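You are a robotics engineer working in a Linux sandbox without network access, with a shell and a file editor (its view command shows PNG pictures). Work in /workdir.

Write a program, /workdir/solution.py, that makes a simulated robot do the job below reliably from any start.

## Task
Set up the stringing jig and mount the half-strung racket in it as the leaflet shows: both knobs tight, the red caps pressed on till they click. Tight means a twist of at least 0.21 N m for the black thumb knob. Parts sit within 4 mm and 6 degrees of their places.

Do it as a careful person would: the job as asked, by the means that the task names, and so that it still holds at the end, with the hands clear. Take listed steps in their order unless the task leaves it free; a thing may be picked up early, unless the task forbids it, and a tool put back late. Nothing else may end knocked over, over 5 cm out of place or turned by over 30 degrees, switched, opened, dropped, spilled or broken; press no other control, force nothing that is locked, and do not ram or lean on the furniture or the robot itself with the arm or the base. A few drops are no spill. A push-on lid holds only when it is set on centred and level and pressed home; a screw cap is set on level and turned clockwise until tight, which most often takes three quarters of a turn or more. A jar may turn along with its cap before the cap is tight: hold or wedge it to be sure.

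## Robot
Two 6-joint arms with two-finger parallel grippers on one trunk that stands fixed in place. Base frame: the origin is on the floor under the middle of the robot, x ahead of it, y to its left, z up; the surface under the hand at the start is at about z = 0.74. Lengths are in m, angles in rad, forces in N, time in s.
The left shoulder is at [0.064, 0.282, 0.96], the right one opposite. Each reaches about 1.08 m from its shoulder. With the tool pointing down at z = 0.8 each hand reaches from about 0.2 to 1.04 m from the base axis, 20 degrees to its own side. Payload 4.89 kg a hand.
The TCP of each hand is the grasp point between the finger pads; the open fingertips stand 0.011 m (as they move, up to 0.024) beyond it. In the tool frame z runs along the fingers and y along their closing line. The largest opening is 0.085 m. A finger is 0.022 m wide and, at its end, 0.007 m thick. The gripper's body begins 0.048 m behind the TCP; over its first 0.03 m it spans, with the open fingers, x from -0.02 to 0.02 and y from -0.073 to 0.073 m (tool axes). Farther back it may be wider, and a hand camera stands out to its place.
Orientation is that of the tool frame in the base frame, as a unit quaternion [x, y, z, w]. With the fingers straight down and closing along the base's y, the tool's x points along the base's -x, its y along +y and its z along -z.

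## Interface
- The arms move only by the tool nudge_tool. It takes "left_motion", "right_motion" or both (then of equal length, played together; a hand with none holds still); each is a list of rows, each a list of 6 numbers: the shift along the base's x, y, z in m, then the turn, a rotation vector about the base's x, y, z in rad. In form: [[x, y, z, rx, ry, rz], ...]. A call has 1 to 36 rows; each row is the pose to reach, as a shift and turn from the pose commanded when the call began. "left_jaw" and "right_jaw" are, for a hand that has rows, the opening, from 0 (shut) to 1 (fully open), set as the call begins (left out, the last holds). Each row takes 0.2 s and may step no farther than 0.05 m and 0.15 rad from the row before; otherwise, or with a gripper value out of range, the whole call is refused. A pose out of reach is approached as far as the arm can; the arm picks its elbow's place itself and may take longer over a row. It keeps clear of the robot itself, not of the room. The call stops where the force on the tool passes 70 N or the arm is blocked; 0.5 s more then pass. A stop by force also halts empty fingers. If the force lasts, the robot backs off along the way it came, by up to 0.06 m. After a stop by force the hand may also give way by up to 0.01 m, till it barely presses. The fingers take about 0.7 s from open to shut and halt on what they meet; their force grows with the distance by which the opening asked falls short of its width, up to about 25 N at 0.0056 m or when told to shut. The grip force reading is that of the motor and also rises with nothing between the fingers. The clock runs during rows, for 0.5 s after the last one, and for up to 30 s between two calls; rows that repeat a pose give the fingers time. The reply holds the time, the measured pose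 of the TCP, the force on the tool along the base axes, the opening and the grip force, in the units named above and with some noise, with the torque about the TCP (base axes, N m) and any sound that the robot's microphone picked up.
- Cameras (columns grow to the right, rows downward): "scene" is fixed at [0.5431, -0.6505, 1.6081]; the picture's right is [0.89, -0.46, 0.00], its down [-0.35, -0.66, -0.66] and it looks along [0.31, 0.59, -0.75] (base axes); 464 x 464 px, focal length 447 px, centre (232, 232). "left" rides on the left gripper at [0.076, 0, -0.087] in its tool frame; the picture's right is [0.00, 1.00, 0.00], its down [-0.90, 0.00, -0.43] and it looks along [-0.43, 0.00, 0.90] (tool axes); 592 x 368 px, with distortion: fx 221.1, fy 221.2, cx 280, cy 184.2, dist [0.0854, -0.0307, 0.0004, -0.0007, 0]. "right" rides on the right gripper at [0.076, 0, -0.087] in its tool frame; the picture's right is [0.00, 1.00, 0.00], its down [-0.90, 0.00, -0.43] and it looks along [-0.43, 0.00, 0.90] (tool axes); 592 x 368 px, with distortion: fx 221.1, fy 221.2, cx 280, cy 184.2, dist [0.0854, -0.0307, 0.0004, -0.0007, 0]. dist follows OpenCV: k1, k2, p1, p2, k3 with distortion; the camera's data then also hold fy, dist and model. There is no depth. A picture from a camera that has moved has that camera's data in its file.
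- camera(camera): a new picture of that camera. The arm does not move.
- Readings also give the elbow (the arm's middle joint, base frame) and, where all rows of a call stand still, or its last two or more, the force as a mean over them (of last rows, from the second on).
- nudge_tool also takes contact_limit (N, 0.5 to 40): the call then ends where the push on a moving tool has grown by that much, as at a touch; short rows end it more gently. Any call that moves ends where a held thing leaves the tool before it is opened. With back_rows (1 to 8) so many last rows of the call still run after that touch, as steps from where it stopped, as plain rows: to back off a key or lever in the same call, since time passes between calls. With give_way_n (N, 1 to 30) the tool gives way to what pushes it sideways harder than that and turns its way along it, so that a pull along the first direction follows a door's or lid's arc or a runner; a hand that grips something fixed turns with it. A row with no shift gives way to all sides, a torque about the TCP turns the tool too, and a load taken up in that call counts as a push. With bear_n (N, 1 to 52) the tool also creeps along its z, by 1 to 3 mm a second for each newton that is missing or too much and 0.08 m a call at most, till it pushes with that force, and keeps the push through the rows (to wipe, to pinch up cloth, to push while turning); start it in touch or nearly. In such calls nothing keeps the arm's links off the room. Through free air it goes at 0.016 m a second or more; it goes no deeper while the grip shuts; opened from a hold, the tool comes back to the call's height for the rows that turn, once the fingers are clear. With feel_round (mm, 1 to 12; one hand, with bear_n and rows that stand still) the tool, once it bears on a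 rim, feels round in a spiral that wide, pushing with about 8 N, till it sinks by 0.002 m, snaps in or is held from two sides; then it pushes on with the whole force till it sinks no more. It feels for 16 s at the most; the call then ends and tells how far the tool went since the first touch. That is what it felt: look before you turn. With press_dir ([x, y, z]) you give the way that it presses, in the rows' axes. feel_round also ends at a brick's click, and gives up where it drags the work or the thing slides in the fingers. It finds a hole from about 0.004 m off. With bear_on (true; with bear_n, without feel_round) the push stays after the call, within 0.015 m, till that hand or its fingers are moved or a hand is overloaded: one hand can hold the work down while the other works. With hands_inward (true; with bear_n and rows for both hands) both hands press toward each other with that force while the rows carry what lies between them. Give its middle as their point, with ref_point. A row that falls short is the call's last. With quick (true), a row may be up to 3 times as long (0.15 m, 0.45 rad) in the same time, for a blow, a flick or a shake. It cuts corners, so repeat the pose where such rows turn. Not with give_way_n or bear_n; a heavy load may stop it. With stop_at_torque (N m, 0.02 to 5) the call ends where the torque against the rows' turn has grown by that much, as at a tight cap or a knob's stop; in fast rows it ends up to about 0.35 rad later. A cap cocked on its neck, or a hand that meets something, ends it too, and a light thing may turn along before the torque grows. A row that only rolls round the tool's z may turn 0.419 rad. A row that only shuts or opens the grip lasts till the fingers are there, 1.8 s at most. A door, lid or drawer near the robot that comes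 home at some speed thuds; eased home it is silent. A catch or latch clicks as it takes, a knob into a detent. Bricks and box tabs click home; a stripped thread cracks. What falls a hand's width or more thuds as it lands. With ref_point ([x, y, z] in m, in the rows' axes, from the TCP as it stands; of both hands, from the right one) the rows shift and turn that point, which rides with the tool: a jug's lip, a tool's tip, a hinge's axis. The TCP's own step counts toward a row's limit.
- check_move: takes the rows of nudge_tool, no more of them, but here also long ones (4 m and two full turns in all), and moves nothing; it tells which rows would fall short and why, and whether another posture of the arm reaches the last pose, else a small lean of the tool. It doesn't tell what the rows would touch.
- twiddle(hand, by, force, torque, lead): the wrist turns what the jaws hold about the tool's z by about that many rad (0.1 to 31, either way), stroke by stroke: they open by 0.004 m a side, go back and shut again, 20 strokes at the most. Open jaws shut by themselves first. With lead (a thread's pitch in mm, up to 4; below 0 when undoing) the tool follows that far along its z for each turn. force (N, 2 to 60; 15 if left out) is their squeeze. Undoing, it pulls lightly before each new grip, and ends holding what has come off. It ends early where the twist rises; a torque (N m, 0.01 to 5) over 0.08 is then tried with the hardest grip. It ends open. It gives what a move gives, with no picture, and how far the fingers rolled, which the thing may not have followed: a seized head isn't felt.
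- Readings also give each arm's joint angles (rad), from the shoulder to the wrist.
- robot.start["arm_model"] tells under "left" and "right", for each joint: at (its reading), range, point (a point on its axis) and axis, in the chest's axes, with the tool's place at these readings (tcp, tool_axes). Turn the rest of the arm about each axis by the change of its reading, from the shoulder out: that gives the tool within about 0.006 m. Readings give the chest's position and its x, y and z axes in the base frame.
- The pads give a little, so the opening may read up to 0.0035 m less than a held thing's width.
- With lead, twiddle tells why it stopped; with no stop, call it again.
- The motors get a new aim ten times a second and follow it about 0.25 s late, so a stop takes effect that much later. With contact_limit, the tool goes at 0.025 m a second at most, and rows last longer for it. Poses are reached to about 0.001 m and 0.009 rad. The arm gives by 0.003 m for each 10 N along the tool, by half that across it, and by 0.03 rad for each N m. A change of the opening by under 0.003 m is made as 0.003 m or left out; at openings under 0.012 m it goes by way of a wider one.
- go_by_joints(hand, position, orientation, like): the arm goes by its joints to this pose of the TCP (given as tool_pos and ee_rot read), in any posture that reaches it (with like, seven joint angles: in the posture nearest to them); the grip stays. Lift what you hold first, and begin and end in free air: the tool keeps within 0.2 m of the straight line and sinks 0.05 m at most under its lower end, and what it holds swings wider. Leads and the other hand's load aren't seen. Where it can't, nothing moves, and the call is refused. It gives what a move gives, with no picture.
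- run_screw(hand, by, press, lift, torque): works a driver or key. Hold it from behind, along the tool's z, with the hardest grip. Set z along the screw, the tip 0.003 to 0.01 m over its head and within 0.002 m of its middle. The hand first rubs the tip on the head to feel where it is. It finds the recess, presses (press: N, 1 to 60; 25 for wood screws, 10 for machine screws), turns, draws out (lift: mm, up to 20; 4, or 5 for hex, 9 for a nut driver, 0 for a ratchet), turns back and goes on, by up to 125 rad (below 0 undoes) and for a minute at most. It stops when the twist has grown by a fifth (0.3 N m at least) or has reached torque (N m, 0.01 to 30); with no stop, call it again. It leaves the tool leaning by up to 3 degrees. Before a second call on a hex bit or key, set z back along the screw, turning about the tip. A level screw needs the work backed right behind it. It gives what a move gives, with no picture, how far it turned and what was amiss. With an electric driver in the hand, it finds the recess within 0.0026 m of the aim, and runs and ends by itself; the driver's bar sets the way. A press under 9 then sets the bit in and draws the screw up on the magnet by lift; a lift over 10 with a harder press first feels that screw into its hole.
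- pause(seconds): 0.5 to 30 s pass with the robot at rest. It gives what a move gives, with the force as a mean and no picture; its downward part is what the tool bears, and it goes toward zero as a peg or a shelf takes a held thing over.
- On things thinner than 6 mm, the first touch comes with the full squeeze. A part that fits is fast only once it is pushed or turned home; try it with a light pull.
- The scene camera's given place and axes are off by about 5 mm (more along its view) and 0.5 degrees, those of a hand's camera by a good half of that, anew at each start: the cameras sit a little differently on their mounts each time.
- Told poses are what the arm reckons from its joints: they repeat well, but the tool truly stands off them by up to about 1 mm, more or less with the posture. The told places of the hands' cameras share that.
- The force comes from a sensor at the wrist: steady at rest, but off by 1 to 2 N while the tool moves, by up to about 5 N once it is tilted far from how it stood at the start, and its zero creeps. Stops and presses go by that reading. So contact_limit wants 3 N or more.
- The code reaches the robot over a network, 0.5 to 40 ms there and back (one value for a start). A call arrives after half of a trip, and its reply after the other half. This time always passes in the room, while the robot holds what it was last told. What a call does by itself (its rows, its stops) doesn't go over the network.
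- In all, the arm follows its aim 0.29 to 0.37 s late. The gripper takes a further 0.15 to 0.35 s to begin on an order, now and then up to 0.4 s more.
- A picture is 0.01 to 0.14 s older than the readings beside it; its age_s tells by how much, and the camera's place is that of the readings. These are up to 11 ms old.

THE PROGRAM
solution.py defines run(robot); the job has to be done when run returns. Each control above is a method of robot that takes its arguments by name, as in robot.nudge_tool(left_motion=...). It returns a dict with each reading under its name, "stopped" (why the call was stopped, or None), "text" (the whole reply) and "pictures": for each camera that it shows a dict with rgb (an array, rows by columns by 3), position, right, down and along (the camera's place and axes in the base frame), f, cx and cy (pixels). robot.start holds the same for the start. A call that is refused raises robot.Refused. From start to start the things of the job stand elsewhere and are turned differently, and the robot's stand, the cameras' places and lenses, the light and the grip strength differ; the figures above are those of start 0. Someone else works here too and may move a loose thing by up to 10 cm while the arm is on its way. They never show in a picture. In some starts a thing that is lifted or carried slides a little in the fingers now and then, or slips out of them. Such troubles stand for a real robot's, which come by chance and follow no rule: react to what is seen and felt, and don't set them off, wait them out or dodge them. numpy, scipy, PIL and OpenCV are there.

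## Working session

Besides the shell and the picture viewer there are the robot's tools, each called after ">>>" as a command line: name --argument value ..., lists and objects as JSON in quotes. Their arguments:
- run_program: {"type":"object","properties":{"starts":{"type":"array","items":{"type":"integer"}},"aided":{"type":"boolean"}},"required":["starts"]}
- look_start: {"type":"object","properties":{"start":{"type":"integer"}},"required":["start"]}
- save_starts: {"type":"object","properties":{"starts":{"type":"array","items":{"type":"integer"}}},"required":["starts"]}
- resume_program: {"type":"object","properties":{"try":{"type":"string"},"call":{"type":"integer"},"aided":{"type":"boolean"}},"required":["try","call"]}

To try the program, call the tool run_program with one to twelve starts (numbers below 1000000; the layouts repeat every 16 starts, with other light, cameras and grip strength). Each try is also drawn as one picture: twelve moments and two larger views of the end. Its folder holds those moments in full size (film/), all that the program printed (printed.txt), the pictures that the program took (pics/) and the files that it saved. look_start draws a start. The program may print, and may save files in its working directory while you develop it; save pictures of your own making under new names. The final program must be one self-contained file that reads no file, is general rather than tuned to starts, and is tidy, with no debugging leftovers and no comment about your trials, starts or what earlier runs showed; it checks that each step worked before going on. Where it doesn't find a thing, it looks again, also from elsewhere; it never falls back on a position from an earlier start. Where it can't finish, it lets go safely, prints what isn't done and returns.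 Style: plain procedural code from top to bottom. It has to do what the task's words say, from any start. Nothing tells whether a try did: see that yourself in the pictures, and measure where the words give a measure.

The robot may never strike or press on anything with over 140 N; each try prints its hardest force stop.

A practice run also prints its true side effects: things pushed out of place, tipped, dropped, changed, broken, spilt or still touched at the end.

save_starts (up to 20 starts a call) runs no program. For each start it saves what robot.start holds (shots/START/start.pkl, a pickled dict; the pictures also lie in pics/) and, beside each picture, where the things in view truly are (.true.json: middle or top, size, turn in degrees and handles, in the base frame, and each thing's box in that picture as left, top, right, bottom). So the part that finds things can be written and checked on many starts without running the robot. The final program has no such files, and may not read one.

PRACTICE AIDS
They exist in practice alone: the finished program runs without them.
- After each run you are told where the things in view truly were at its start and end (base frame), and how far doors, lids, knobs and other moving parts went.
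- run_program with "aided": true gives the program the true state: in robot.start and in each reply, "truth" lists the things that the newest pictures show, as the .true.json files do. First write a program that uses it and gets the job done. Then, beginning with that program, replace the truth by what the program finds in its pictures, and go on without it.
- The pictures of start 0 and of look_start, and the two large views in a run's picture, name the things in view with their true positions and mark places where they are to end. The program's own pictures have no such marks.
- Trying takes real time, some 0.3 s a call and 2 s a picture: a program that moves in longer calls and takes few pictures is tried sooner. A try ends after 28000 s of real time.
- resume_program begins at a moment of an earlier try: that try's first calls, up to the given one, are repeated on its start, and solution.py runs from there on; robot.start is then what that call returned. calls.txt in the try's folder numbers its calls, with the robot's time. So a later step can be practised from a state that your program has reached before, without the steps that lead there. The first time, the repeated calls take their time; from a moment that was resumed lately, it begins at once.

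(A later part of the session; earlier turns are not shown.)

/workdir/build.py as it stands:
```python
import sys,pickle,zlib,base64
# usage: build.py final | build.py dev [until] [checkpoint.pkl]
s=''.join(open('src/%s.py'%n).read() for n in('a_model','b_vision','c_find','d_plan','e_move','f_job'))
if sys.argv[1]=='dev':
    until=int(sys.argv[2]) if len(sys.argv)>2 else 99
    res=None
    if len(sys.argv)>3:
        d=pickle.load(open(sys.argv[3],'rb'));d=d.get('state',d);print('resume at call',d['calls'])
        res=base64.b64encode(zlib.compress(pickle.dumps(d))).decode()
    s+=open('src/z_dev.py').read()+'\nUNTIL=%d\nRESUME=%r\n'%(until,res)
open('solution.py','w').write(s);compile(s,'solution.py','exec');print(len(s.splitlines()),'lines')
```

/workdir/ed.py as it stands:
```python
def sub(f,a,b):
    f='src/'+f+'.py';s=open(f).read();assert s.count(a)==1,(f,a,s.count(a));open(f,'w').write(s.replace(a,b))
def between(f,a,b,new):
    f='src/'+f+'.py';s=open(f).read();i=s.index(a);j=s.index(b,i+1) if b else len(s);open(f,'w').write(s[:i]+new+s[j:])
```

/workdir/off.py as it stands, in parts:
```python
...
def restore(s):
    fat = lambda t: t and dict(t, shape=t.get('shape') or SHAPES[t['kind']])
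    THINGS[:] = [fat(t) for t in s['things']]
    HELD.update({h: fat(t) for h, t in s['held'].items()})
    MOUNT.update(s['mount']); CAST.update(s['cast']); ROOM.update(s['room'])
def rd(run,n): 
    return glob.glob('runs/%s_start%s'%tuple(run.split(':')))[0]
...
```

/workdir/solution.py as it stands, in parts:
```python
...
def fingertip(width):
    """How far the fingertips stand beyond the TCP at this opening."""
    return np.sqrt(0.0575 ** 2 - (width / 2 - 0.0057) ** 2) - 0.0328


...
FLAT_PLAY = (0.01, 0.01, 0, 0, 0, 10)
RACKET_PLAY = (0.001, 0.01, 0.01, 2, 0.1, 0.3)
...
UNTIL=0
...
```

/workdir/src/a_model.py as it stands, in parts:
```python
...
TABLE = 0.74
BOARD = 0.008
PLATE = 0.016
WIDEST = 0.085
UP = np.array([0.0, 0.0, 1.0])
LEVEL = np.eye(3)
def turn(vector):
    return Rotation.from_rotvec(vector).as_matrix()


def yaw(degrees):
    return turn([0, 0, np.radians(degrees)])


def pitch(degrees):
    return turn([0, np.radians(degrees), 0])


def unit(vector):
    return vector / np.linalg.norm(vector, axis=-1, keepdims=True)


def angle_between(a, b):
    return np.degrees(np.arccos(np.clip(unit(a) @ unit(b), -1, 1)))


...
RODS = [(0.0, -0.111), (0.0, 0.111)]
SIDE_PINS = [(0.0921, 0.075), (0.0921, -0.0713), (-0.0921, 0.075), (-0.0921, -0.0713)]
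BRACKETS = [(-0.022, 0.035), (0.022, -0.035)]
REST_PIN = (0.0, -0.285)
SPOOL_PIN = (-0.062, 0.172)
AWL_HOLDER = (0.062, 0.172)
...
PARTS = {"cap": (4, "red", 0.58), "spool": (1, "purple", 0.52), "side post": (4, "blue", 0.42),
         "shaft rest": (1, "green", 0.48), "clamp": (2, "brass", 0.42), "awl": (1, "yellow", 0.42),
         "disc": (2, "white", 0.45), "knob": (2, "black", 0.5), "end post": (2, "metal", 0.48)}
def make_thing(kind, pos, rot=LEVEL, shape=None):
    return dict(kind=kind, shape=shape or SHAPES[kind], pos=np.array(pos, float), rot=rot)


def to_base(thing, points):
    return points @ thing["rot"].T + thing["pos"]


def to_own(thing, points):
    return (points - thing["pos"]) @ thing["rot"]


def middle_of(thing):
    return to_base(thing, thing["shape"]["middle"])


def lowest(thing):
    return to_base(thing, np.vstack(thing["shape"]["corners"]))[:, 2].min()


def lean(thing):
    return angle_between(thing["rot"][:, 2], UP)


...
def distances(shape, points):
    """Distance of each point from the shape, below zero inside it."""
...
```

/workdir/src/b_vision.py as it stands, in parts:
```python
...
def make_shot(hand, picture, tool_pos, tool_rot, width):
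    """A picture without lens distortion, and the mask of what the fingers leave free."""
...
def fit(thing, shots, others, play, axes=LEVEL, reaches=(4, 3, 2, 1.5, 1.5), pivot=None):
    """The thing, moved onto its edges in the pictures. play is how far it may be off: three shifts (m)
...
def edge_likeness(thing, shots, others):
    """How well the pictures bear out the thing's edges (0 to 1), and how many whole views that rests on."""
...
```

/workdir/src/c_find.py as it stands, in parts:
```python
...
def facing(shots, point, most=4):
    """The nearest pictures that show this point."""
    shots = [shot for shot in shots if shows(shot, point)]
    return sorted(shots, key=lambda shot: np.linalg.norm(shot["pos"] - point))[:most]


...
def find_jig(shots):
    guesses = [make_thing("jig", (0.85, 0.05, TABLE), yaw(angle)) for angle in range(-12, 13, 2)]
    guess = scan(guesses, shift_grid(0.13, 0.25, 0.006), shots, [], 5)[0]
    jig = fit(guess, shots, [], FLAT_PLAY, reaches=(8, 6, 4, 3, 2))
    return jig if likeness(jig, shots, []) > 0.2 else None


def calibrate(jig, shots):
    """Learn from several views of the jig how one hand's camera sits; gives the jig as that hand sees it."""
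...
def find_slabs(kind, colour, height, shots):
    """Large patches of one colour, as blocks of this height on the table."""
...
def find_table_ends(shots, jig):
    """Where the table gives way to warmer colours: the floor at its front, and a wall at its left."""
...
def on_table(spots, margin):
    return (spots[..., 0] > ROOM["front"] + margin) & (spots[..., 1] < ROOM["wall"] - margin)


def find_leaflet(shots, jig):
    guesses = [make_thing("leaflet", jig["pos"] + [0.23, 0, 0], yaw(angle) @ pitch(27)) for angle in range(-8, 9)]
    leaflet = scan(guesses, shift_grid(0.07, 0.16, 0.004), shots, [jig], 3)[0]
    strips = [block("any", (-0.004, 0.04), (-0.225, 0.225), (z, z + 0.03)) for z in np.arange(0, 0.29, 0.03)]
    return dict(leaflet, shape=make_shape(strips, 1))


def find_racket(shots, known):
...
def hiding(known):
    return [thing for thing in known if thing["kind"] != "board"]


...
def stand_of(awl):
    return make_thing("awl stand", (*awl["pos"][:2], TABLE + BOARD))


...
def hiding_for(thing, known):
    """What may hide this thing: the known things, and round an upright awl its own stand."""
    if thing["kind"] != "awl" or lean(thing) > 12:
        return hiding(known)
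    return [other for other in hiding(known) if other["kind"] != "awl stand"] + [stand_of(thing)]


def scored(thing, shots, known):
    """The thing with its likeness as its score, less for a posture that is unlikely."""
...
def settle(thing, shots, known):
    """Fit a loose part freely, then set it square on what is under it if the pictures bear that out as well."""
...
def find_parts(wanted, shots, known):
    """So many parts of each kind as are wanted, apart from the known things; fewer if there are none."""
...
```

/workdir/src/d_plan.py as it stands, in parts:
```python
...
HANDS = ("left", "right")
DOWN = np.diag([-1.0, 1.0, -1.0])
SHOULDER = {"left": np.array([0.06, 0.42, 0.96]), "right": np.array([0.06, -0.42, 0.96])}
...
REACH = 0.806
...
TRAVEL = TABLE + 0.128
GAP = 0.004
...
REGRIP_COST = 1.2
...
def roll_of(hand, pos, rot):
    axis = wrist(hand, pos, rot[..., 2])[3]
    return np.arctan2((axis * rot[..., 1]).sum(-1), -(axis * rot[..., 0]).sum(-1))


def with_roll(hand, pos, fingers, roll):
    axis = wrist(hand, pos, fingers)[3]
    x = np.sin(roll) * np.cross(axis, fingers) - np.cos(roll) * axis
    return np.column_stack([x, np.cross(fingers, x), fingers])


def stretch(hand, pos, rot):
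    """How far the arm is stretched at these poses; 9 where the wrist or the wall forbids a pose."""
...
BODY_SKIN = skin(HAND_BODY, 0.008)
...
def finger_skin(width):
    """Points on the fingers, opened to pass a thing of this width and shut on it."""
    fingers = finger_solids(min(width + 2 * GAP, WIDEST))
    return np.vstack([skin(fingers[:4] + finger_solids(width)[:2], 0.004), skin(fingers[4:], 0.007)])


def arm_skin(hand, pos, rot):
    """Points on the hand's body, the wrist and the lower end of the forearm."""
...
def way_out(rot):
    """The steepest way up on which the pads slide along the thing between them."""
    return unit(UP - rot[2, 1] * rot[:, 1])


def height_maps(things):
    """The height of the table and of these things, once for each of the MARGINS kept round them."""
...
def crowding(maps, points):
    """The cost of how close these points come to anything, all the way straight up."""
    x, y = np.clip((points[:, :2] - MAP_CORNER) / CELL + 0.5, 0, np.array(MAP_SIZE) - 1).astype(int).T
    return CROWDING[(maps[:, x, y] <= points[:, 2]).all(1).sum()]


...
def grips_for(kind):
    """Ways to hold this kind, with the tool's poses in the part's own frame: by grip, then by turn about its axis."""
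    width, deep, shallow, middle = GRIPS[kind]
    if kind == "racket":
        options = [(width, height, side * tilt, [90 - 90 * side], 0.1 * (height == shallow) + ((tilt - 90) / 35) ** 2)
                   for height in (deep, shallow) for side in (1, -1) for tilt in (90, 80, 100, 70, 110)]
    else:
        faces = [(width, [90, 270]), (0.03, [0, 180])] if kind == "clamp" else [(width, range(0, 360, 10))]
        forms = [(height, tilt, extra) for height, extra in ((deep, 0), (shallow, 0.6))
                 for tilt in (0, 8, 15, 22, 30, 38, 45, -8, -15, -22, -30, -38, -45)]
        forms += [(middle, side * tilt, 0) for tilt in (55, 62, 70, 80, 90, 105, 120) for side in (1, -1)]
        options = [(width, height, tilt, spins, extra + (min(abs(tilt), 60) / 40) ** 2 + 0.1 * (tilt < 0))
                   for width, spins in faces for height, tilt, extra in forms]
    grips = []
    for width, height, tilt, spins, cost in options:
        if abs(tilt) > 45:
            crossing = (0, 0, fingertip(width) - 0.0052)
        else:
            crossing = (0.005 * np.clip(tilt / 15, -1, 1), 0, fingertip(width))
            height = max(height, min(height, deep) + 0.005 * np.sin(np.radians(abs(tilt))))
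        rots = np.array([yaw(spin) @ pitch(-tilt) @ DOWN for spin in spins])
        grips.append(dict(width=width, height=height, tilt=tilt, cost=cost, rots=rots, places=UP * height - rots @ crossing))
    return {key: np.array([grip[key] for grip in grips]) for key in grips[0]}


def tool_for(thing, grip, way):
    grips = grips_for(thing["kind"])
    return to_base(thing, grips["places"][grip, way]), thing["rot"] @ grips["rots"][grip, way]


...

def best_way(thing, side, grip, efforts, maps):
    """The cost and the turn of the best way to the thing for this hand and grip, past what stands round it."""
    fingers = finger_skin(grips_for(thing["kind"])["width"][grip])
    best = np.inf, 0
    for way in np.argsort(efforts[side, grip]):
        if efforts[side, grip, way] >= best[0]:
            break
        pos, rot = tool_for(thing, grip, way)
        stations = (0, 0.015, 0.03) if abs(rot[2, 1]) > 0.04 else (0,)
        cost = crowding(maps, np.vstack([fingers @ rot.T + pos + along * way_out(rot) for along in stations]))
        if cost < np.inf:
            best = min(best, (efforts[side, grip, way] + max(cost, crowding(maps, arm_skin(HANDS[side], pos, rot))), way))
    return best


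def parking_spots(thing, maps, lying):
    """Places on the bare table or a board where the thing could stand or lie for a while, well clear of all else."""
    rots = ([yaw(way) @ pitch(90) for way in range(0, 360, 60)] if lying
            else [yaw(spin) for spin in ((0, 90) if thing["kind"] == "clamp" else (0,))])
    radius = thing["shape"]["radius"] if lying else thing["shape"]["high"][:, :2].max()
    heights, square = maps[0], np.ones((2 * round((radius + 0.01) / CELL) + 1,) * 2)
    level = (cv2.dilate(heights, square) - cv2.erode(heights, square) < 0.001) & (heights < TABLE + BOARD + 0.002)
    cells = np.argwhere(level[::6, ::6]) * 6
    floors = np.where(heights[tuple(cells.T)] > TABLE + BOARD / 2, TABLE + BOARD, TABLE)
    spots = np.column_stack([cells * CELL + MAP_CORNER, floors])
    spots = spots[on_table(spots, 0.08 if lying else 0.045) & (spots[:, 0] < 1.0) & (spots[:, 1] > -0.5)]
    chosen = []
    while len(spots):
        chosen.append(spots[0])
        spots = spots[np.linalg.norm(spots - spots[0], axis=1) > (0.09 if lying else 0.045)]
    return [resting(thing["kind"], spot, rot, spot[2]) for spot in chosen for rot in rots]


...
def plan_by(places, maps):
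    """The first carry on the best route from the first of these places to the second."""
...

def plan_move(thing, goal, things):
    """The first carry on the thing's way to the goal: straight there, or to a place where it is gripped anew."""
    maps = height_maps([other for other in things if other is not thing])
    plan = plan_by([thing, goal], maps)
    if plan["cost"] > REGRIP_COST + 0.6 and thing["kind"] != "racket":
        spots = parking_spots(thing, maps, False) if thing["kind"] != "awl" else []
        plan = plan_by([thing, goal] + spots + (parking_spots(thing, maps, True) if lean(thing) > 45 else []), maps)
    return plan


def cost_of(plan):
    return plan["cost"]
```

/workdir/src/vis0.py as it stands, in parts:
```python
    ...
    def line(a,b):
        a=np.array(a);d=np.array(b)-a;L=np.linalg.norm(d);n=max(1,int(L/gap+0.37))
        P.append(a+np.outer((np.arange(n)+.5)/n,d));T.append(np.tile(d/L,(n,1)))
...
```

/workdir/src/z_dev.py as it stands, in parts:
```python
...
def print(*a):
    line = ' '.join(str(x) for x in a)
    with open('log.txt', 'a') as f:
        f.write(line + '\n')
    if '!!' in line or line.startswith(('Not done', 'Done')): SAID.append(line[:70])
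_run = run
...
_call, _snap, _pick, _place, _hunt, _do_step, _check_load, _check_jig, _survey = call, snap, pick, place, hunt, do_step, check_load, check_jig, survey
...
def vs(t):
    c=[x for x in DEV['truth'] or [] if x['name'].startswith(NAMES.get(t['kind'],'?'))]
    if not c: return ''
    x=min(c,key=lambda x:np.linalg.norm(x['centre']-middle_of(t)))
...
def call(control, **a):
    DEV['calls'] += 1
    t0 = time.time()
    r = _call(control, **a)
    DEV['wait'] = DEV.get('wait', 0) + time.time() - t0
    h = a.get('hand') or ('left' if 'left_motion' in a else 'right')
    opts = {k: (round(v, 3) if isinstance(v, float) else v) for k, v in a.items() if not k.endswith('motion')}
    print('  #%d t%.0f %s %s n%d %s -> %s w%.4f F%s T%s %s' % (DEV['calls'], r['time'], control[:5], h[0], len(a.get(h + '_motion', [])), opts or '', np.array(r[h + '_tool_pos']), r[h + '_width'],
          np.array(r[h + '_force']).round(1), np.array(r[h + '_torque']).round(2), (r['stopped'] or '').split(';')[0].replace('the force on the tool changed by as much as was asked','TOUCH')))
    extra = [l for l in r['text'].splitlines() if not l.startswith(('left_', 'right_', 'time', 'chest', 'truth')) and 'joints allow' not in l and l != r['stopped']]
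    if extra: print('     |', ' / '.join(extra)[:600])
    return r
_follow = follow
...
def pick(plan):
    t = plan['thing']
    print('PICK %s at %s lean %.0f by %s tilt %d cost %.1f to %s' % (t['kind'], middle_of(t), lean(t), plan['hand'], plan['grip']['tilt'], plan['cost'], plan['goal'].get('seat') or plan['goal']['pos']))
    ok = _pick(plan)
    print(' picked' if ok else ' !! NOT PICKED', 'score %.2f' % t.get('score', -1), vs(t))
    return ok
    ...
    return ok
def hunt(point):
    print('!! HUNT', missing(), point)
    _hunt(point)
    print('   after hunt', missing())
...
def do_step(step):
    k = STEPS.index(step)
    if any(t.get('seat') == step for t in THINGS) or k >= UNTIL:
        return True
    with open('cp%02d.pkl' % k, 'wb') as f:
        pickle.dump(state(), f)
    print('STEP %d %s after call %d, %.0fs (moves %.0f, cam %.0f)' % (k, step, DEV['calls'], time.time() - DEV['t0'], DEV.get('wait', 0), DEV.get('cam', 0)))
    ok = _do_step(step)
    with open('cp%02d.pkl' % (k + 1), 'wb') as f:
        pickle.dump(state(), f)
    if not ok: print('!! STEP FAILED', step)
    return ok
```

```bash
cd /workdir && cat > src/e_move.py <<'E'


# ---------------------------------------------------------------- moving and looking

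HOME = {"left": np.array([0.42, 0.36, 1.06]), "right": np.array([0.42, -0.36, 1.06])}
ROBOT = dict(controls=None, reply=None, clicks=0)
# What each hand holds, as a thing in the frame of its tool.
HELD = {"left": None, "right": None}
# Everything known on the table.
THINGS = []


def call(control, **arguments):
    """Use a control of the robot and count the clicks heard meanwhile. Gives why it stopped, if it did."""
    try:
        ROBOT["reply"] = getattr(ROBOT["controls"], control)(**arguments)
    except ROBOT["controls"].Refused:
        return "refused"
    heard = "".join(line for line in ROBOT["reply"]["text"].splitlines() if line.startswith("heard"))
    ROBOT["clicks"] += "snap" in heard or "click" in heard
    return ROBOT["reply"]["stopped"]


def tool(hand):
    reply = ROBOT["reply"]
    return np.array(reply[hand + "_tool_pos"]), Rotation.from_quat(reply[hand + "_ee_rot"]).as_matrix()


def height(hand):
    return tool(hand)[0][2]


def opening(hand):
    return ROBOT["reply"][hand + "_width"]


def all_but(*left_out):
    return [thing for thing in THINGS if not any(thing is other for other in left_out)]


def forget(*things):
    THINGS[:] = all_but(*things)


def of_kind(kind):
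    return [thing for thing in THINGS if thing["kind"] == kind]


def carried(hand, pos, rot):
    """Where the held thing is when the tool is at this pose."""
    return dict(HELD[hand], pos=pos + rot @ HELD[hand]["pos"], rot=rot @ HELD[hand]["rot"])


def note_held(hand, thing):
    pos, rot = tool(hand)
    HELD[hand] = dict(thing, pos=(thing["pos"] - pos) @ rot, rot=rot.T @ thing["rot"])


def rotation_vector(rot):
    return Rotation.from_matrix(rot).as_rotvec()


def jaw(hand, width):
    return {hand + "_jaw": float(np.clip(width / WIDEST, 0, 1))}


def follow(hand, poses, step=0.046, rest=2, **options):
    """Take the tool through these poses and let it settle. Tells whether it got there without a stop."""
    path = [tool(hand)]
    for pos, rot in poses:
        shift, swing = pos - path[-1][0], rotation_vector(rot @ path[-1][1].T)
        count = int(max(np.linalg.norm(shift) / step, np.linalg.norm(swing) / 0.135)) + 1
        path += [(pos - k / count * shift, turn(-k / count * swing) @ rot) for k in range(count)][::-1]
    path = path[1:]
    while path:
        pos, rot = tool(hand)
        swings = [rotation_vector(r @ rot.T) for _, r in path[:33]]
        count = next((k for k, swing in enumerate(swings) if np.linalg.norm(swing) > 2), len(swings))
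        rows = [np.r_[p - pos, swing] for (p, _), swing in zip(path[:count], swings)]
        if not rows or np.linalg.norm(rows[0][:3]) > 0.06:
            return False
        if np.linalg.norm(rows[0][:3]) > 0.048 or np.linalg.norm(rows[0][3:]) > 0.145:
            rows.insert(0, rows[0] / 2)
        path = path[count:]
        options[hand + "_motion"] = np.array(rows + rows[-1:] * (0 if path else rest)).tolist()
        if call("nudge_tool", **options):
            return False
    return np.linalg.norm(tool(hand)[0] - poses[-1][0]) < 0.005


def stand_still(hand, rows, **options):
    return call("nudge_tool", **{hand + "_motion": [[0.0] * 6] * rows}, **options)


def lower(hand, level, limit, step=0.004):
    """Go straight down to this level, or till the tool bears on something with this force."""
    pos, rot = tool(hand)
    return follow(hand, [(np.r_[pos[:2], level], rot)], step, 1, contact_limit=limit)


def raised(hand, pos, rot):
    """The pose straight above this one at which the hand and its load pass over everything."""
    bottom = min((pos + 0.03 * rot[:, 2])[2] - 0.04 * np.linalg.norm(rot[2, :2]), (BODY_SKIN @ rot.T + pos)[:, 2].min())
    if HELD[hand]:
        bottom = min(bottom, lowest(carried(hand, pos, rot)))
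    return pos + UP * max(0, TRAVEL - bottom), rot


def rise(hand):
    pos, rot = tool(hand)
    if raised(hand, pos, rot)[0][2] < pos[2] + 0.003:
        return True
    first = pos + 0.03 * (UP if HELD[hand] else way_out(rot))
    return follow(hand, [(first, rot), raised(hand, first, rot)], 0.02, 1)


def travel(hand, pos, rot, **options):
    """Go straight up, then across to the pose above this one. The other hand makes room first."""
    if np.linalg.norm(pos - HOME[hand]) > 0.01:
        go_home(HANDS[hand == "left"])
    if not rise(hand) and not (HELD[hand] is None and rise(hand)):
        return False
    start, start_rot = tool(hand)
    end = raised(hand, pos, rot)[0]
    rolls = roll_of(hand, start, start_rot), roll_of(hand, end, rot)
    swing = np.hypot(rolls[1] - rolls[0], np.radians(angle_between(start_rot[:, 2], rot[:, 2])) * 1.5)
    count = int(max(np.linalg.norm(end - start) / (0.035 if HELD[hand] else 0.044), swing / 0.115)) + 1
    poses = []
    for share in np.arange(1, count + 1) / count:
        point, fingers = start + share * (end - start), unit(start_rot[:, 2] + share * (rot - start_rot)[:, 2])
        poses.append(raised(hand, point, with_roll(hand, point, fingers, np.interp(share, (0, 1), rolls))))
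    return follow(hand, poses, **options)


def go_home(hand):
    if np.linalg.norm(tool(hand)[0] - HOME[hand]) > 0.01:
        travel(hand, HOME[hand], DOWN)


def snap(hand):
    return make_shot(hand, ROBOT["controls"].camera(camera=hand)["pictures"][hand], *tool(hand), opening(hand))


def look(hand, point, spin, distance=0.18):
    """A picture of the point, with the camera turned by spin (degrees) about it. The tool leans as little as it must."""
    maps, points = height_maps(THINGS), np.vstack([finger_skin(WIDEST), BODY_SKIN])
    rots = np.array([yaw(way) @ pitch(tip) @ yaw(spin + extra - way) @ DOWN for extra in (0, 40, -40)
                     for tip in range(0, 50, 6) for way in range(0, 360, 20)])
    places = point - distance * rots[:, :, 2]
    places[:, 2] = np.maximum(places[:, 2], TRAVEL + 0.045)
    spans = stretch(hand, places, rots)
    for k in np.argsort(np.arange(len(rots)) // 18 + spans):
        if spans[k] < REACH - 0.004 and crowding(maps, points @ rots[k].T + places[k]) == 0:
            return [snap(hand)] if travel(hand, places[k], rots[k], **jaw(hand, WIDEST)) else []
    return []


def look_round(hand, centre, views):
    return [shot for x, y, spin in views for shot in look(hand, np.r_[centre[:2] + [x, y], TABLE], spin)]


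def nearer_hand(point):
    return min(HANDS, key=lambda hand: np.linalg.norm(point - SHOULDER[hand]))
E
cat > src/f_job.py <<'E'


# ---------------------------------------------------------------- keeping track of the table

# Points to look at, from the middle of the jig, each with the turn of the camera.
JIG_VIEWS = {"right": [(0, -0.1, -70), (-0.03, -0.03, 0), (0, -0.08, 80)],
             "left": [(-0.05, 0.11, 70), (-0.03, 0.05, 0), (-0.01, 0.11, -80)]}
NEAR_VIEWS = {"right": [(0.06, -0.27, 0), (0.05, -0.46, 0), (-0.09, -0.46, 0), (-0.21, -0.42, 0), (-0.21, -0.24, 0),
                        (-0.08, -0.25, 0)],
              "left": [(0, 0.3, 0), (-0.18, 0.12, 0), (-0.18, 0.33, 0)]}
FAR_VIEWS = [(0, 0.5, 0), (0.17, 0.5, 0), (0.17, 0.3, 0)]
ROUND_VIEWS = [(-0.06, -0.06, -40), (0.05, -0.06, 40), (0.05, 0.06, -40), (-0.06, 0.06, 40)]
SHOWN = 0.36


def survey():
    """Find the jig, the room's limits and all the parts."""
    jig = find_jig([snap(hand) for hand in HANDS])
    for hand in HANDS:
        jig = jig or find_jig(look(hand, SHOULDER[hand] * [0, 0.3, 0] + [0.8, 0, TABLE], 0, 0.3))
    if jig is None:
        return False
    shots = []
    for hand in JIG_VIEWS:
        views = look_round(hand, jig["pos"], JIG_VIEWS[hand])
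        if not views:
            return False
        jig = calibrate(find_jig(views) or jig, views)
        THINGS[:] = [jig, find_leaflet(shots + views, jig)]
        shots += views + look_round(hand, jig["pos"], NEAR_VIEWS[hand])
    find_table_ends(shots, jig)
    shots += look_round("left", jig["pos"], FAR_VIEWS)
    find_table_ends(shots, jig)
    THINGS.extend(find_slabs("board", "wood", BOARD, shots) + find_slabs("cloth", "blue", 0.06, shots))
    take_stock(shots)
    if missing():
        hunt()
    return True


def missing():
    counts = {kind: count - len(of_kind(kind)) for kind, (count, *_) in dict(PARTS, racket=[1]).items()}
    return {kind: count for kind, count in counts.items() if count > 0}


def take_stock(shots):
    """Add what is missing and can be found in these pictures."""
    wanted = missing()
    if wanted.pop("racket", 0):
        THINGS.extend(filter(None, [find_racket(shots, hiding(THINGS))]))
    THINGS.extend(find_parts(wanted, shots, THINGS))
    if not of_kind("awl stand"):
        THINGS.extend([stand_of(awl) for awl in of_kind("awl") if lean(awl) < 12])


def hunt(point=None):
    """Look for what is missing: round this point first, then all over the table."""
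    if point is not None:
        take_stock(look_round(nearer_hand(point), point, ROUND_VIEWS))
    if missing():
        centre, jitter = of_kind("jig")[0]["pos"], np.random.uniform(-0.03, 0.03, 3)
        take_stock([shot for hand in HANDS for shot in look_round(
            hand, centre + jitter, JIG_VIEWS[hand] + NEAR_VIEWS[hand] + FAR_VIEWS * (hand == "left"))])


def refit(thing, shots):
    """The thing as these pictures show it, near where it was."""
    known = all_but(thing)
    if thing["kind"] == "racket":
        return fit(thing, shots, hiding(known), RACKET_PLAY, thing["rot"])
    seen = settle(thing, shots, known)
    if thing.get("square"):
        same = scored(fit(thing, shots, hiding_for(thing, known), FLAT_PLAY), shots, known)
        return same if same["score"] > 0.9 * seen["score"] else seen
    return seen


def is_shown(thing, shots, known):
    return edge_likeness(thing, shots, hiding_for(thing, known))[0] > SHOWN


def gone_from(point, shots):
    """The loose parts near this point whose places the pictures show well, and empty."""
    gone = []
    for thing in THINGS:
        views, known = facing(shots, middle_of(thing)), all_but(thing)
        if views and thing["kind"] in PARTS and "seat" not in thing and np.linalg.norm(middle_of(thing) - point) < 0.17:
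            score, share = edge_likeness(thing, views, hiding_for(thing, known))
            if share > 0.7 and score < SHOWN and not is_shown(refit(thing, views), views, known):
                gone.append(thing)
    return gone


def track(thing, shots):
    """Bring the thing's pose up to date. If it or a part near it has gone, look for that and give False."""
    seen = refit(thing, shots)
    if is_shown(seen, shots[-1:], all_but(thing)):
        thing.update(seen)
        gone = [other for other in gone_from(middle_of(thing), shots[-1:]) if other is not thing]
    else:
        gone = [thing]
    if gone:
        forget(*gone)
        hunt(middle_of(gone[0]))
    return not gone


# ---------------------------------------------------------------- taking a part

def pick(plan):
    """Look at the part afresh and grip it. False if things are not as planned."""
    hand, thing, grip, way = plan["hand"], plan["thing"], plan["grip"], plan["start"]
    width = grips_for(thing["kind"])["width"][grip]
    pos, rot = tool_for(thing, grip, way)
    spin = np.degrees(np.arctan2(-rot[1, 0], -rot[0, 0]))
    shots = [] if thing.get("square") else look(hand, middle_of(thing), spin - 80 * np.sign(spin), 0.15)
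    thing["failed"] = thing.get("failed", []) + [rot]
    if not travel(hand, pos, rot, **jaw(hand, width + 2 * GAP)):
        return False
    maps = height_maps(all_but(thing))
    planned = way_cost(thing, hand, grip, way, maps)
    for _ in range(2):
        shots.append(snap(hand))
        if not track(thing, shots) or way_cost(thing, hand, grip, way, maps) > max(2 * planned, 1):
            thing["failed"].pop()
            return False
        pos, rot = tool_for(thing, grip, way)
        above = pos + way_out(rot) * max(0.03, highest(thing) + 0.036 - pos[2])
        if not follow(hand, [(np.r_[above[:2], max(above[2], height(hand))], rot), (above, rot)], 0.03, 1):
            return False
    follow(hand, [(pos, rot)], 0.005, contact_limit=5)
    if np.linalg.norm(tool(hand)[0] - pos) > 0.0025:
        return False
    stand_still(hand, 4, **jaw(hand, 0))
    if not -0.0045 < opening(hand) - width < 0.002:
        stand_still(hand, 4, **jaw(hand, max(opening(hand), width) + 2 * GAP))
        return False
    forget(thing)
    note_held(hand, dict(thing, width=width, pads=UP * grips_for(thing["kind"])["height"][grip]))
    HELD[hand]["pos"][1] -= to_base(HELD[hand], HELD[hand]["pads"])[1]
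    return True


def holds(hand):
    return opening(hand) > 0.6 * HELD[hand]["width"]


def check_load(hand, shot):
    """See how far the part has slid down or swung round between the fingers. Gives it as it is now."""
    pos, rot = tool(hand)
    thing = carried(hand, pos, rot)
    axes = np.column_stack([unit(np.cross(rot[:, 1], UP)), rot[:, 1], way_out(rot)])
    pads, best = to_base(thing, thing["pads"]), dict(thing, score=0)
    for slide, swing in itertools.product((0, 0.005, 0.01), (0,) if thing["kind"] == "racket" else range(-48, 49, 8)):
        turned = turn(np.radians(swing) * rot[:, 1])
        guess = dict(thing, rot=turned @ thing["rot"], pos=pads + turned @ (thing["pos"] - pads) - slide * axes[:, 2])
        play = (0.001, 0.0003, 0.004, 0.5, 4, 0.5) if swing else (0.0003, 0.0003, 0.004, 0.5, 1, 0.5)
        seen = fit(guess, [shot], [], play, axes, (7, 5, 3, 2, 1.5), pads)
        seen["score"] = edge_likeness(seen, [shot], [])[0] * (0.75 if swing else 0.9 if slide else 1)
        best = max(best, seen, key=score_of)
    note_held(hand, best)
    return best


def let_go(hand):
    stand_still(hand, 4, **jaw(hand, max(opening(hand) + GAP, HELD[hand]["width"] + 2 * GAP)))
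    HELD[hand] = None
    rise(hand)


# ---------------------------------------------------------------- setting a part in its place

# The leaflet's steps: each part's kind and where its foot belongs on the jig.
STEPS = ([("end post", *rod, PLATE) for rod in RODS[::-1]] + [("side post", *pin, PLATE) for pin in SIDE_PINS]
         + [("shaft rest", *REST_PIN, PLATE)] + [("clamp", *bracket, PLATE) for bracket in BRACKETS]
         + [("racket", 0, 0, 0.076)] + [("disc", *rod, 0.081) for rod in RODS] + [("knob", *rod, 0.0925) for rod in RODS]
         + [("cap", *pin, 0.081) for pin in SIDE_PINS] + [("awl", *AWL_HOLDER, 0.02), ("spool", *SPOOL_PIN, PLATE)])
# How far each kind goes down from its first touch with its pin, rod or bracket, and how much of that is not free.
DEPTHS = {"end post": 0.089, "side post": 0.02, "shaft rest": 0.02, "clamp": 0.006, "racket": 0.029, "disc": 0.024,
          "knob": 0.0115, "cap": 0.014, "awl": 0.046, "spool": 0.032}
TIGHT = {"knob": 0.005, "cap": 0.003}
KNOB_TORQUE = 0.3


def seat_of(step):
    jig = of_kind("jig")[0]
    rot = jig["rot"] @ (yaw(90) @ pitch(90) if step[0] == "racket" else LEVEL)
    return dict(make_thing(step[0], to_base(jig, np.array(step[1:])), rot), seat=step, screwed=step[0] == "knob")


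def check_jig(shot, load, play):
    jig = of_kind("jig")[0]
    jig.update(fit(jig, [shot], hiding(all_but(jig)) + [load], (play, play, 0, 0, 0, 150 * play)))
    for thing in THINGS:
        if "seat" in thing:
            thing.update(seat_of(thing["seat"]))


def tool_at(hand, goal, rot):
    """The pose of the tool, turned nearly like rot, that puts the held thing on the goal."""
    held = HELD[hand]
    rot = Rotation.align_vectors(goal["rot"][:, 2], rot @ held["rot"][:, 2])[0].as_matrix() @ rot
    if goal["kind"] in ("clamp", "racket"):
        x, y, _ = rot @ held["rot"][:, 0] @ goal["rot"]
        rot = turn(-np.arctan(y / x) * goal["rot"][:, 2]) @ rot
    return goal["pos"] - rot @ held["pos"], rot


def hover(hand, goal, rot):
    """Bring the part just over its goal, aiming by two pictures. Gives the tool's place with the part at the goal."""
    depth = DEPTHS[goal["kind"]] if "seat" in goal else 0
    if not travel(hand, *tool_at(hand, goal, rot)):
        return None
    for play in (0.002, 0.0007):
        shot = snap(hand)
        load = check_load(hand, shot)
        if "seat" in goal:
            check_jig(shot, load, play)
            goal.update(seat_of(goal["seat"]))
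        pos, rot = tool_at(hand, goal, rot)
        level = max(height(hand), pos[2] + depth + 0.008)
        if not follow(hand, [(np.r_[pos[:2], level], rot), (pos + UP * (depth + 0.008), rot)], 0.02) or not holds(hand):
            return None
    return pos


def hop_in(hand, rim):
    """Tap round about with the tip of the awl till it passes the rim. Rubbing would swing it in the fingers."""
    (x, y, _), rot = tool(hand)
    across = unit(rot[:2, 1])
    taps = sorted(((0.0016 * (i + j % 2 / 2), 0.0014 * j) for i in range(-3, 4) for j in range(-2, 3)),
                  key=lambda tap: np.hypot(tap[0], 1.7 * tap[1]))
    for forward, sideways in taps[1:22]:
        spot = [x, y] + forward * across[::-1] * [1, -1] + sideways * across
        top = height(hand) + 0.004
        follow(hand, [(np.r_[tool(hand)[0][:2], top], rot), (np.r_[spot, top], rot)], 0.002, 1)
        if lower(hand, rim - 0.006, 3, 0.0015) or not holds(hand):
            return


def sink(hand, kind, level):
    """Lower the part as far as it goes freely, feeling for the way in where it bears. Tells whether it is down."""
    rim, level = level + DEPTHS[kind], level + TIGHT.get(kind, 0)
    slack = min(0.005, (rim - level) / 2)
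    free = lower(hand, rim - 0.005, 3 if kind == "awl" else 4, 0.0015)
    for attempt in range(3):
        if free:
            lower(hand, level - 0.004, 6, 0.003)
        before = height(hand)
        if before < level + slack or attempt == 2 or not holds(hand):
            break
        if kind == "awl":
            hop_in(hand, rim)
        else:
            stand_still(hand, 3, bear_n=9, feel_round=3, press_dir=[0, 0, -1])
        free = height(hand) > level + slack / 2
        if height(hand) > before - 0.001:
            break
    return holds(hand) and height(hand) < level + slack


def press_home(hand, clicks):
    """Press the held cap down, harder each time, till one more click has been heard than this many."""
    for force in (14, 19, 25, 32):
        if ROBOT["clicks"] == clicks and holds(hand):
            stand_still(hand, 5, bear_n=force, press_dir=[0, 0, -1])
    return ROBOT["clicks"] > clicks


def tighten(hand):
    """Screw the held knob down till it stands the torque."""
    for _ in range(4):
        if call("twiddle", hand=hand, by=20, force=20, torque=KNOB_TORQUE, lead=1.0):
            return True
    return False


def insert(hand, goal, rot):
    """Put the held part in its seat, aiming anew if it does not go in."""
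    kind, clicks = goal["kind"], ROBOT["clicks"]
    for _ in range(3):
        pos = hover(hand, goal, rot) if holds(hand) else None
        if pos is not None and sink(hand, kind, pos[2]):
            if kind == "knob":
                goal["loose"] = not tighten(hand)
            if kind != "cap" or press_home(hand, clicks):
                return True
    return False


def set_down(hand, goal, rot):
    for _ in range(2):
        pos = hover(hand, goal, rot) if holds(hand) else None
        if pos is not None:
            lower(hand, pos[2] - 0.006, 3, 0.002)
            return holds(hand)
    return False


def is_seated(thing, shots):
    known = all_but(thing)
    return bool(shots) and is_shown(fit(thing, shots, hiding(known), (0.001, 0.001, 0.001, 1, 1, 1)), shots, known)


def confirm(thing, shots):
    """See that a part is in its seat. If it shows up elsewhere instead, it counts as loose again."""
    middle = middle_of(thing)
    if not is_seated(thing, facing(shots, middle)):
        shots = look_round(nearer_hand(middle), middle, ROUND_VIEWS)
    thing["unseen"] = not any(is_seated(thing, [shot]) for shot in facing(shots, middle))
    if thing["unseen"]:
        forget(thing)
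        before = list(THINGS)
        take_stock(shots)
        hunt()
        found = [other for other in all_but(*before) if other["kind"] == thing["kind"]]
        if not found or np.linalg.norm(middle_of(found[0]) - middle) < 0.004:
            THINGS[:] = all_but(*found) + [thing]


def place(plan):
    """Take the held part to its goal and let go. If it will not go in, it is put back; if it falls, it is looked for."""
    hand, goal, origin = plan["hand"], plan["goal"], plan["thing"]
    rot, origin_rot = tool_for(goal, plan["grip"], plan["end"])[1], tool(hand)[1]
    if not (insert if "seat" in goal else set_down)(hand, goal, rot):
        goal = origin if set_down(hand, origin, origin_rot) else None
    if goal is None and holds(hand):
        lower(hand, TABLE, 4)
    point = tool(hand)[0]
    let_go(hand)
    if goal is None:
        hunt(point)
        return
    THINGS.append(goal)
    if "seat" in goal:
        confirm(goal, [snap(hand)])
    else:
        goal["square"] = goal.get("square", True)
        track(goal, [snap(hand)])


# ---------------------------------------------------------------- the job

def is_done(step):
    return any(thing.get("seat") == step and not thing.get("loose") for thing in THINGS)


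def do_step(step):
    for _ in range(14):
        if any(thing.get("seat") == step for thing in THINGS):
            break
        loose = [thing for thing in of_kind(step[0]) if "seat" not in thing]
        plan = plan_step(loose, seat_of(step), THINGS) if loose else None
        if plan is None or plan["cost"] == np.inf:
            forget(*loose)
            hunt(middle_of(loose[0]) if loose else None)
            ROBOT["searches"] += 1
            if ROBOT["searches"] > 4:
                break
        elif pick(plan):
            place(plan)
    return is_done(step)


def check_all():
    centre = of_kind("jig")[0]["pos"]
    shots = look_round("left", centre, JIG_VIEWS["left"][1:])
    for thing in list(THINGS):
        if thing["kind"] in ("cap", "knob", "awl", "spool"):
            confirm(thing, shots)


def run(robot):
    ROBOT.update(controls=robot, reply=robot.start, clicks=0, searches=0)
    HELD.update(left=None, right=None)
    THINGS.clear()
    if survey() and all(do_step(step) for step in STEPS):
        check_all()
        all(do_step(step) for step in STEPS)
    for hand in HANDS:
        go_home(hand)
    undone = [step[0] for step in STEPS if not is_done(step)]
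    unseen = [thing["kind"] for thing in THINGS if thing.get("unseen")]
    print("Not done: " + ", ".join(undone) if undone else "Done: every part is in its place.")
    if unseen:
        print("Felt to be in place, but not confirmed by sight: " + ", ".join(unseen))
E
python - <<'E'
from ed import *
sub('a_model','''def lean(thing):''','''def highest(thing):
    return to_base(thing, np.vstack(thing["shape"]["corners"]))[:, 2].max()


def lean(thing):''')
between('d_plan','def best_way(','def parking_spots','''def way_cost(thing, hand, grip, way, maps):
    """The cost of what stands round the thing for a hand that comes down to it this way."""
    pos, rot = tool_for(thing, grip, way)
    fingers = finger_skin(grips_for(thing["kind"])["width"][grip]) @ rot.T + pos
    stations = (0, 0.015, 0.03) if abs(rot[2, 1]) > 0.04 else (0,)
    cost = crowding(maps, np.vstack([fingers + along * way_out(rot) for along in stations]))
    return cost if cost == np.inf else max(cost, crowding(maps, arm_skin(hand, pos, rot)))


def best_way(thing, side, grip, efforts, maps):
    """The cost and the turn of the best way to the thing for this hand and grip."""
    best = np.inf, 0
    for way in np.argsort(efforts[side, grip]):
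        if efforts[side, grip, way] < best[0]:
            best = min(best, (efforts[side, grip, way] + way_cost(thing, HANDS[side], grip, way, maps), way))
    return best


''')
sub('d_plan','def parking_spots(thing, maps, lying):','def parking_spots(thing, maps, lying, jig):')
sub('d_plan','''    spots = spots[on_table(spots, 0.08 if lying else 0.045) & (spots[:, 0] < 1.0) & (spots[:, 1] > -0.5)]
''','''    across, along, _ = to_own(jig, spots).T
    spots = spots[on_table(spots, 0.08 if lying else 0.045) & (across < 0.14) & (along > -0.55)
                  & ((abs(across) > 0.07) | (along > 0))]
''')
between('d_plan','def plan_move(',None,'''def cost_of(plan):
    return plan["cost"]


def plan_move(thing, goal, things):
    """The first carry on the thing's way to the goal: straight there, or to a place where it is gripped anew."""
    maps = height_maps([other for other in things if other is not thing])
    plan = plan_by([thing, goal], maps)
    if plan["cost"] > REGRIP_COST + 0.6 and thing["kind"] != "racket":
        postures = [False] * (thing["kind"] != "awl") + [True] * int(lean(thing) > 45 and thing["kind"] != "clamp")
        plan = plan_by([thing, goal] + [spot for lying in postures for spot in parking_spots(thing, maps, lying, things[0])],
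                       maps)
    return plan


def plan_aside(blocker, thing, things):
    """A carry that takes the blocker well away from the thing."""
    maps = height_maps([other for other in things if other is not blocker])
    spots = [spot for spot in parking_spots(blocker, maps, blocker["kind"] == "awl" or 45 < lean(blocker) < 135, things[0])
             if np.linalg.norm(middle_of(spot) - middle_of(thing)) > 0.16]
    spots.sort(key=lambda spot: np.linalg.norm(spot["pos"] - blocker["pos"]) + spot["pos"][0])
    return min([plan_by([blocker, spot], maps) for spot in spots[:24]], key=cost_of, default=dict(cost=np.inf))


def plan_step(loose, seat, things):
    """The next carry that gets one of the loose parts nearer to the seat, or clears the way to one of them."""
    plans = [plan_move(thing, seat, things) for thing in loose]
    best = min(plans, key=cost_of)
    last_resort = dict(cost=np.inf)
    for thing in loose if best["cost"] > 2.4 else []:
        gaps = [(distances(thing["shape"], to_own(thing, middle_of(other)[None]))[0], k) for k, other in enumerate(things)
                if other["kind"] in PARTS and other is not thing and "seat" not in other]
        for blocker in [things[k] for gap, k in sorted(gaps)[:4] if gap < 0.13]:
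            onward = plan_move(thing, seat, [other for other in things if other is not blocker])["cost"]
            if onward + 1 < best["cost"] or best["cost"] == last_resort["cost"] == np.inf:
                aside = plan_aside(blocker, thing, things)
                last_resort = aside if last_resort["cost"] == np.inf else last_resort
                best = min(best, dict(aside, cost=aside["cost"] + onward + 1), key=cost_of)
    return best if best["cost"] < np.inf else last_resort
''')
E
cat > t3.py <<'E'
from off import *
def dry(a):
    restore(pickle.load(open(rd(a,0)+'/cp00.pkl','rb')))
    t0=time.time();out=[];worst=0
    for step in STEPS:
        for k in range(7):
            t1=time.time()
            loose=[t for t in of_kind(step[0]) if 'seat' not in t]
            p=plan_step(loose,seat_of(step),THINGS)
            worst=max(worst,time.time()-t1)
            if p['cost']==np.inf:
                t=loose[0]
                out.append('%s FAIL(%.3f,%.3f l%.0f)'%(step[0],*middle_of(t)[:2],lean(t)));t.update(seat_of(step));break
            kind=p['thing']['kind'];g=grips_for(kind);seat=p['goal'].get('seat')
            wc=way_cost(p['thing'],p['hand'],p['grip'],p['start'],height_maps(all_but(p['thing']))),way_cost(p['goal'],p['hand'],p['grip'],p['end'],height_maps(all_but(p['thing'])))
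            if p['cost']>1.9 or max(wc)>0.5 or kind!=step[0]: out.append('%s%s %s%d%s %.1f%s%s'%('*'*(kind!=step[0]),kind.split()[0],p['hand'][0].upper(),g['tilt'][p['grip']],'s'*int(13<=p['grip']%40<26),p['cost'],wc if max(wc)>.2 else '','' if seat else '@%s%.2f,%.2f'%('L'*int(lean(p['goal'])>45),*p['goal']['pos'][:2])))
            p['thing'].update(p['goal'])
            if seat:break
    print(a[4:],'%.0fs/%.0f'%(time.time()-t0,worst),' | '.join(out),flush=True)
if __name__=='__main__':
    for a in sys.argv[1:]: dry(a)
E
(timeout 550 python t3.py 010:16 009:17 009:18 009:19 010:20 009:21 010:22 010:23 > v/d1.txt 2>&1 & timeout 550 python t3.py 010:24 010:25 010:26 010:27 010:28 010:29 010:30 010:31 > v/d2.txt 2>&1; wait; cat v/d1.txt v/d2.txt)
```

```text
16 65s/12 *shaft R8 6.3@0.79,-0.15 | end R90 5.2@L0.70,-0.48 | side R70 4.6@0.65,-0.38
17 26s/3 
18 27s/3 
19 27s/3 
20 61s/16 side R62 3.5(0.3, 0.1) | *shaft R0 5.7@0.70,-0.05 | side R70 4.7@0.66,-0.38 | disc L45 2.5(0.0, 0.3)
21 33s/3 cap L55 2.9(0.0, 0.3)
22 83s/18 shaft R62 3.3 | *spool L8 0.1@0.71,0.29 | *knob L8 0.1@0.76,0.41 | *knob L0 0.0@0.63,0.39 | disc FAIL(0.998,0.295 l14)
23 44s/6 shaft R62 3.6(0.3, 0.0) | knob L120 6.9@L0.66,0.22 | knob L30 2.6@0.67,0.20 | cap L55 3.0(0.0, 0.3)
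24 29s/3 
25 39s/7 shaft R70 4.4@0.67,-0.44 | disc L38 2.5(0.1, 0.9)
26 57s/10 side R62 3.7(0.3, 0.3) | knob L105 6.7@L0.66,0.23 | knob L30 2.6@0.67,0.20
27 30s/5 disc L38 2.6(0.3, 0.3)
28 43s/10 knob L105 6.8@L0.65,0.30 | knob L38 2.8@0.63,0.29
29 26s/2 disc L38 2.0(0.0, 0.3)
30 70s/13 side R62 3.5(0.3, 0.1) | disc L55 3.7(0.1, 0.9) | knob L105 6.8@L0.65,0.37 | knob L30 2.7@0.63,0.38
31 40s/6 knob L105 6.9@L0.66,0.23 | knob L30 2.7@0.67,0.20
```

```bash
cd /workdir && cat > t10.py <<'E'
from off import *
restore(pickle.load(open(rd('010:22',0)+'/cp00.pkl','rb')))
d=min(of_kind('disc'),key=lambda t:t['pos'][1]);awl=of_kind('awl')[0];st=of_kind('awl stand')[0];seat=seat_of(STEPS[11])
print(d['pos'],d['rot'][:,2],awl['pos'],st['pos'],[(b['pos'],b['shape']['high']) for b in of_kind('board')],of_kind('leaflet')[0]['pos'])
def show(p):
    print(p['cost'], *( (p['hand'],grips_for(p['thing']['kind'])['tilt'][p['grip']],tool_for(p['thing'],p['grip'],p['start'])[1][:,1:].T.round(2).tolist(),p['goal']['pos'],lean(p['goal'])) if p['cost']<np.inf else ()))
for out in ([],[awl],[awl,st],[awl,st]+of_kind('leaflet'),of_kind('leaflet'),[awl]+of_kind('leaflet'),[awl]+of_kind('board'),of_kind('board')):
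    print([o['kind'] for o in out],end=' ');show(plan_move(d,seat,all_but(*out)))
show(plan_aside(awl,d,THINGS))
E
python t10.py
```

```text
[0.9964 0.2955 0.7453] [ 0.2359 -0.0027  0.9718] [0.9534 0.3041 0.752 ] [0.9534 0.3041 0.748 ] [(array([ 0.708, -0.28 ,  0.74 ]), array([[0.11 , 0.086, 0.008]])), (array([0.91 , 0.414, 0.74 ]), array([[0.14 , 0.076, 0.008]]))] [ 1.0311 -0.0013  0.74  ]
[] inf
['awl'] 0.8189814655292951 left 30 [[0.07, 1.0, -0.01], [0.28, -0.03, -0.96]] [0.8569 0.1457 0.821 ] 0.0
['awl', 'awl stand'] 0.8189814655292951 left 30 [[0.07, 1.0, -0.01], [0.28, -0.03, -0.96]] [0.8569 0.1457 0.821 ] 0.0
['awl', 'awl stand', 'leaflet'] 0.8189814655292951 left 30 [[0.07, 1.0, -0.01], [0.28, -0.03, -0.96]] [0.8569 0.1457 0.821 ] 0.0
['leaflet'] inf
['awl', 'leaflet'] 0.8189814655292951 left 30 [[0.07, 1.0, -0.01], [0.28, -0.03, -0.96]] [0.8569 0.1457 0.821 ] 0.0
['awl', 'board', 'board'] 0.8189814655292951 left 30 [[0.07, 1.0, -0.01], [0.28, -0.03, -0.96]] [0.8569 0.1457 0.821 ] 0.0
['board', 'board'] inf
inf
```

```bash
cd /workdir && python - <<'E'
from ed import *
sub('d_plan','''        if abs(tilt) > 45:
            crossing = (0, 0, fingertip(width) - 0.0052)
''','''        if abs(tilt) > 45:
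            room = max(width / 2, 0.011 * (kind == "racket")) - 0.002 - 0.011 * abs(np.cos(np.radians(tilt)))
            crossing = (0, 0, fingertip(width) - min(0.0052, room / abs(np.sin(np.radians(tilt)))))
''')
between('d_plan','def plan_step(',None,'''def plan_step(loose, seat, things):
    """The next carry that gets one of the loose parts nearer to the seat, or clears the way to one of them."""
    best = min((plan_move(thing, seat, things) for thing in loose), key=cost_of)
    for thing in loose if best["cost"] > 2.4 else []:
        def gap(other):
            return distances(thing["shape"], to_own(thing, middle_of(other)[None]))[0]

        near = sorted((other for other in things if other["kind"] in PARTS and "seat" not in other
                       and other is not thing and gap(other) < 0.13), key=gap)[:4]
        for blockers in [[other] for other in near] + [near[:count] for count in range(2, len(near) + 1)]:
            if len(blockers) == 1 or best["cost"] > 9:
                rest = [other for other in things if not any(other is blocker for blocker in blockers)]
                onward = plan_move(thing, seat, rest)["cost"] + len(blockers)
                for blocker in blockers if onward < best["cost"] else []:
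                    aside = plan_aside(blocker, thing, things)
                    best = min(best, dict(aside, cost=aside["cost"] + onward), key=cost_of)
    return best
''')
s=open('src/z_dev.py').read()
s=s.replace("    r = _call(control, **a)\n","    stop = _call(control, **a)\n    r = ROBOT['reply']\n    if stop == 'refused': print('!! REFUSED', control, a)\n")
s=s.replace("    if extra: print('     |', ' / '.join(extra)[:600])\n    return r","    if extra: print('     |', ' / '.join(extra)[:600])\n    return stop")
s=s.replace("plan['grip']['tilt']","grips_for(t['kind'])['tilt'][plan['grip']]")
s=s.replace("if not k.endswith('motion')}","if not k.endswith('motion') and k not in ('hand', 'press_dir')}")
a=s.index('def place(plan):');b=s.index('def hunt(');s=s[:a]+'''def place(plan):
    _place(plan)
    t = THINGS[-1]
    print(' placed' if any(t is plan['goal'] for t in THINGS) else ' !! NOT PLACED %s' % plan['goal']['kind'], vs(plan['goal']))
_sink, _is_shown, _hover = sink, is_shown, hover
def sink(hand, kind, level):
    ok = _sink(hand, kind, level)
    print('   left to go %.1f' % (1000 * (height(hand) - level)), '' if ok else '!! NOT SUNK ' + kind)
    return ok
def is_shown(thing, shots, known):
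    e, v = edge_likeness(thing, shots, hiding_for(thing, known))
    print('   shown %s %.2f views %.1f lean %.1f' % (thing['kind'], e, v, lean(thing)), vs(thing))
    return e > SHOWN
'''+s[b:]
s=s.replace("def hunt(point):\n    print('!! HUNT', missing(), point)","def hunt(point=None):\n    print('!! HUNT', *missing(), '   ' * 20, point)")
s=s.replace("SAID.append(line[:70])","SAID.append(line[:50].strip())").replace("('Not done', 'Done')","('Not done', 'Done', 'Felt')")
a=s.index('def check_jig(');b=s.index('def survey(');s=s[:a]+'''def check_jig(shot, load, play):
    jig = of_kind('jig')[0]; was = jig['pos']
    _check_jig(shot, load, play)
    print('   jig moved %s mm at %s yaw %.2f' % (((jig['pos'] - was) * 1000).round(1)[:2], jig['pos'], np.degrees(jig['rot'][1, 0])))
'''+s[b:]
s=s.replace("    if any(t.get('seat') == step for t in THINGS) or k >= UNTIL:\n        return True","    if k >= UNTIL:\n        return False\n    if is_done(step):\n        return True")
s=s.replace("    print(' picked' if ok else ' !! NOT PICKED',","    print(' picked' if ok else ' !! NOT PICKED ' + t['kind'] + '   ' * 20,")
open('src/z_dev.py','w').write(s)
E
python t3.py 010:22 & python build.py dev; wait; python -m pyflakes solution.py 2>&1 | head -20
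```

```text
1758 lines
22 44s/15 shaft R62 3.3 | *awl L55 5.1@L0.62,0.28 | awl L55 2.5
python3.13: No module named pyflakes
```

```bash
cd /workdir && python build.py dev 2 runs/010_start16/cp00.pkl; tail -3 runs/010_start16/calls.txt
```

```text
resume at call 40
1758 lines
38 80.9 s camera
39 83.3 s nudge_tool
40 83.3 s camera
```

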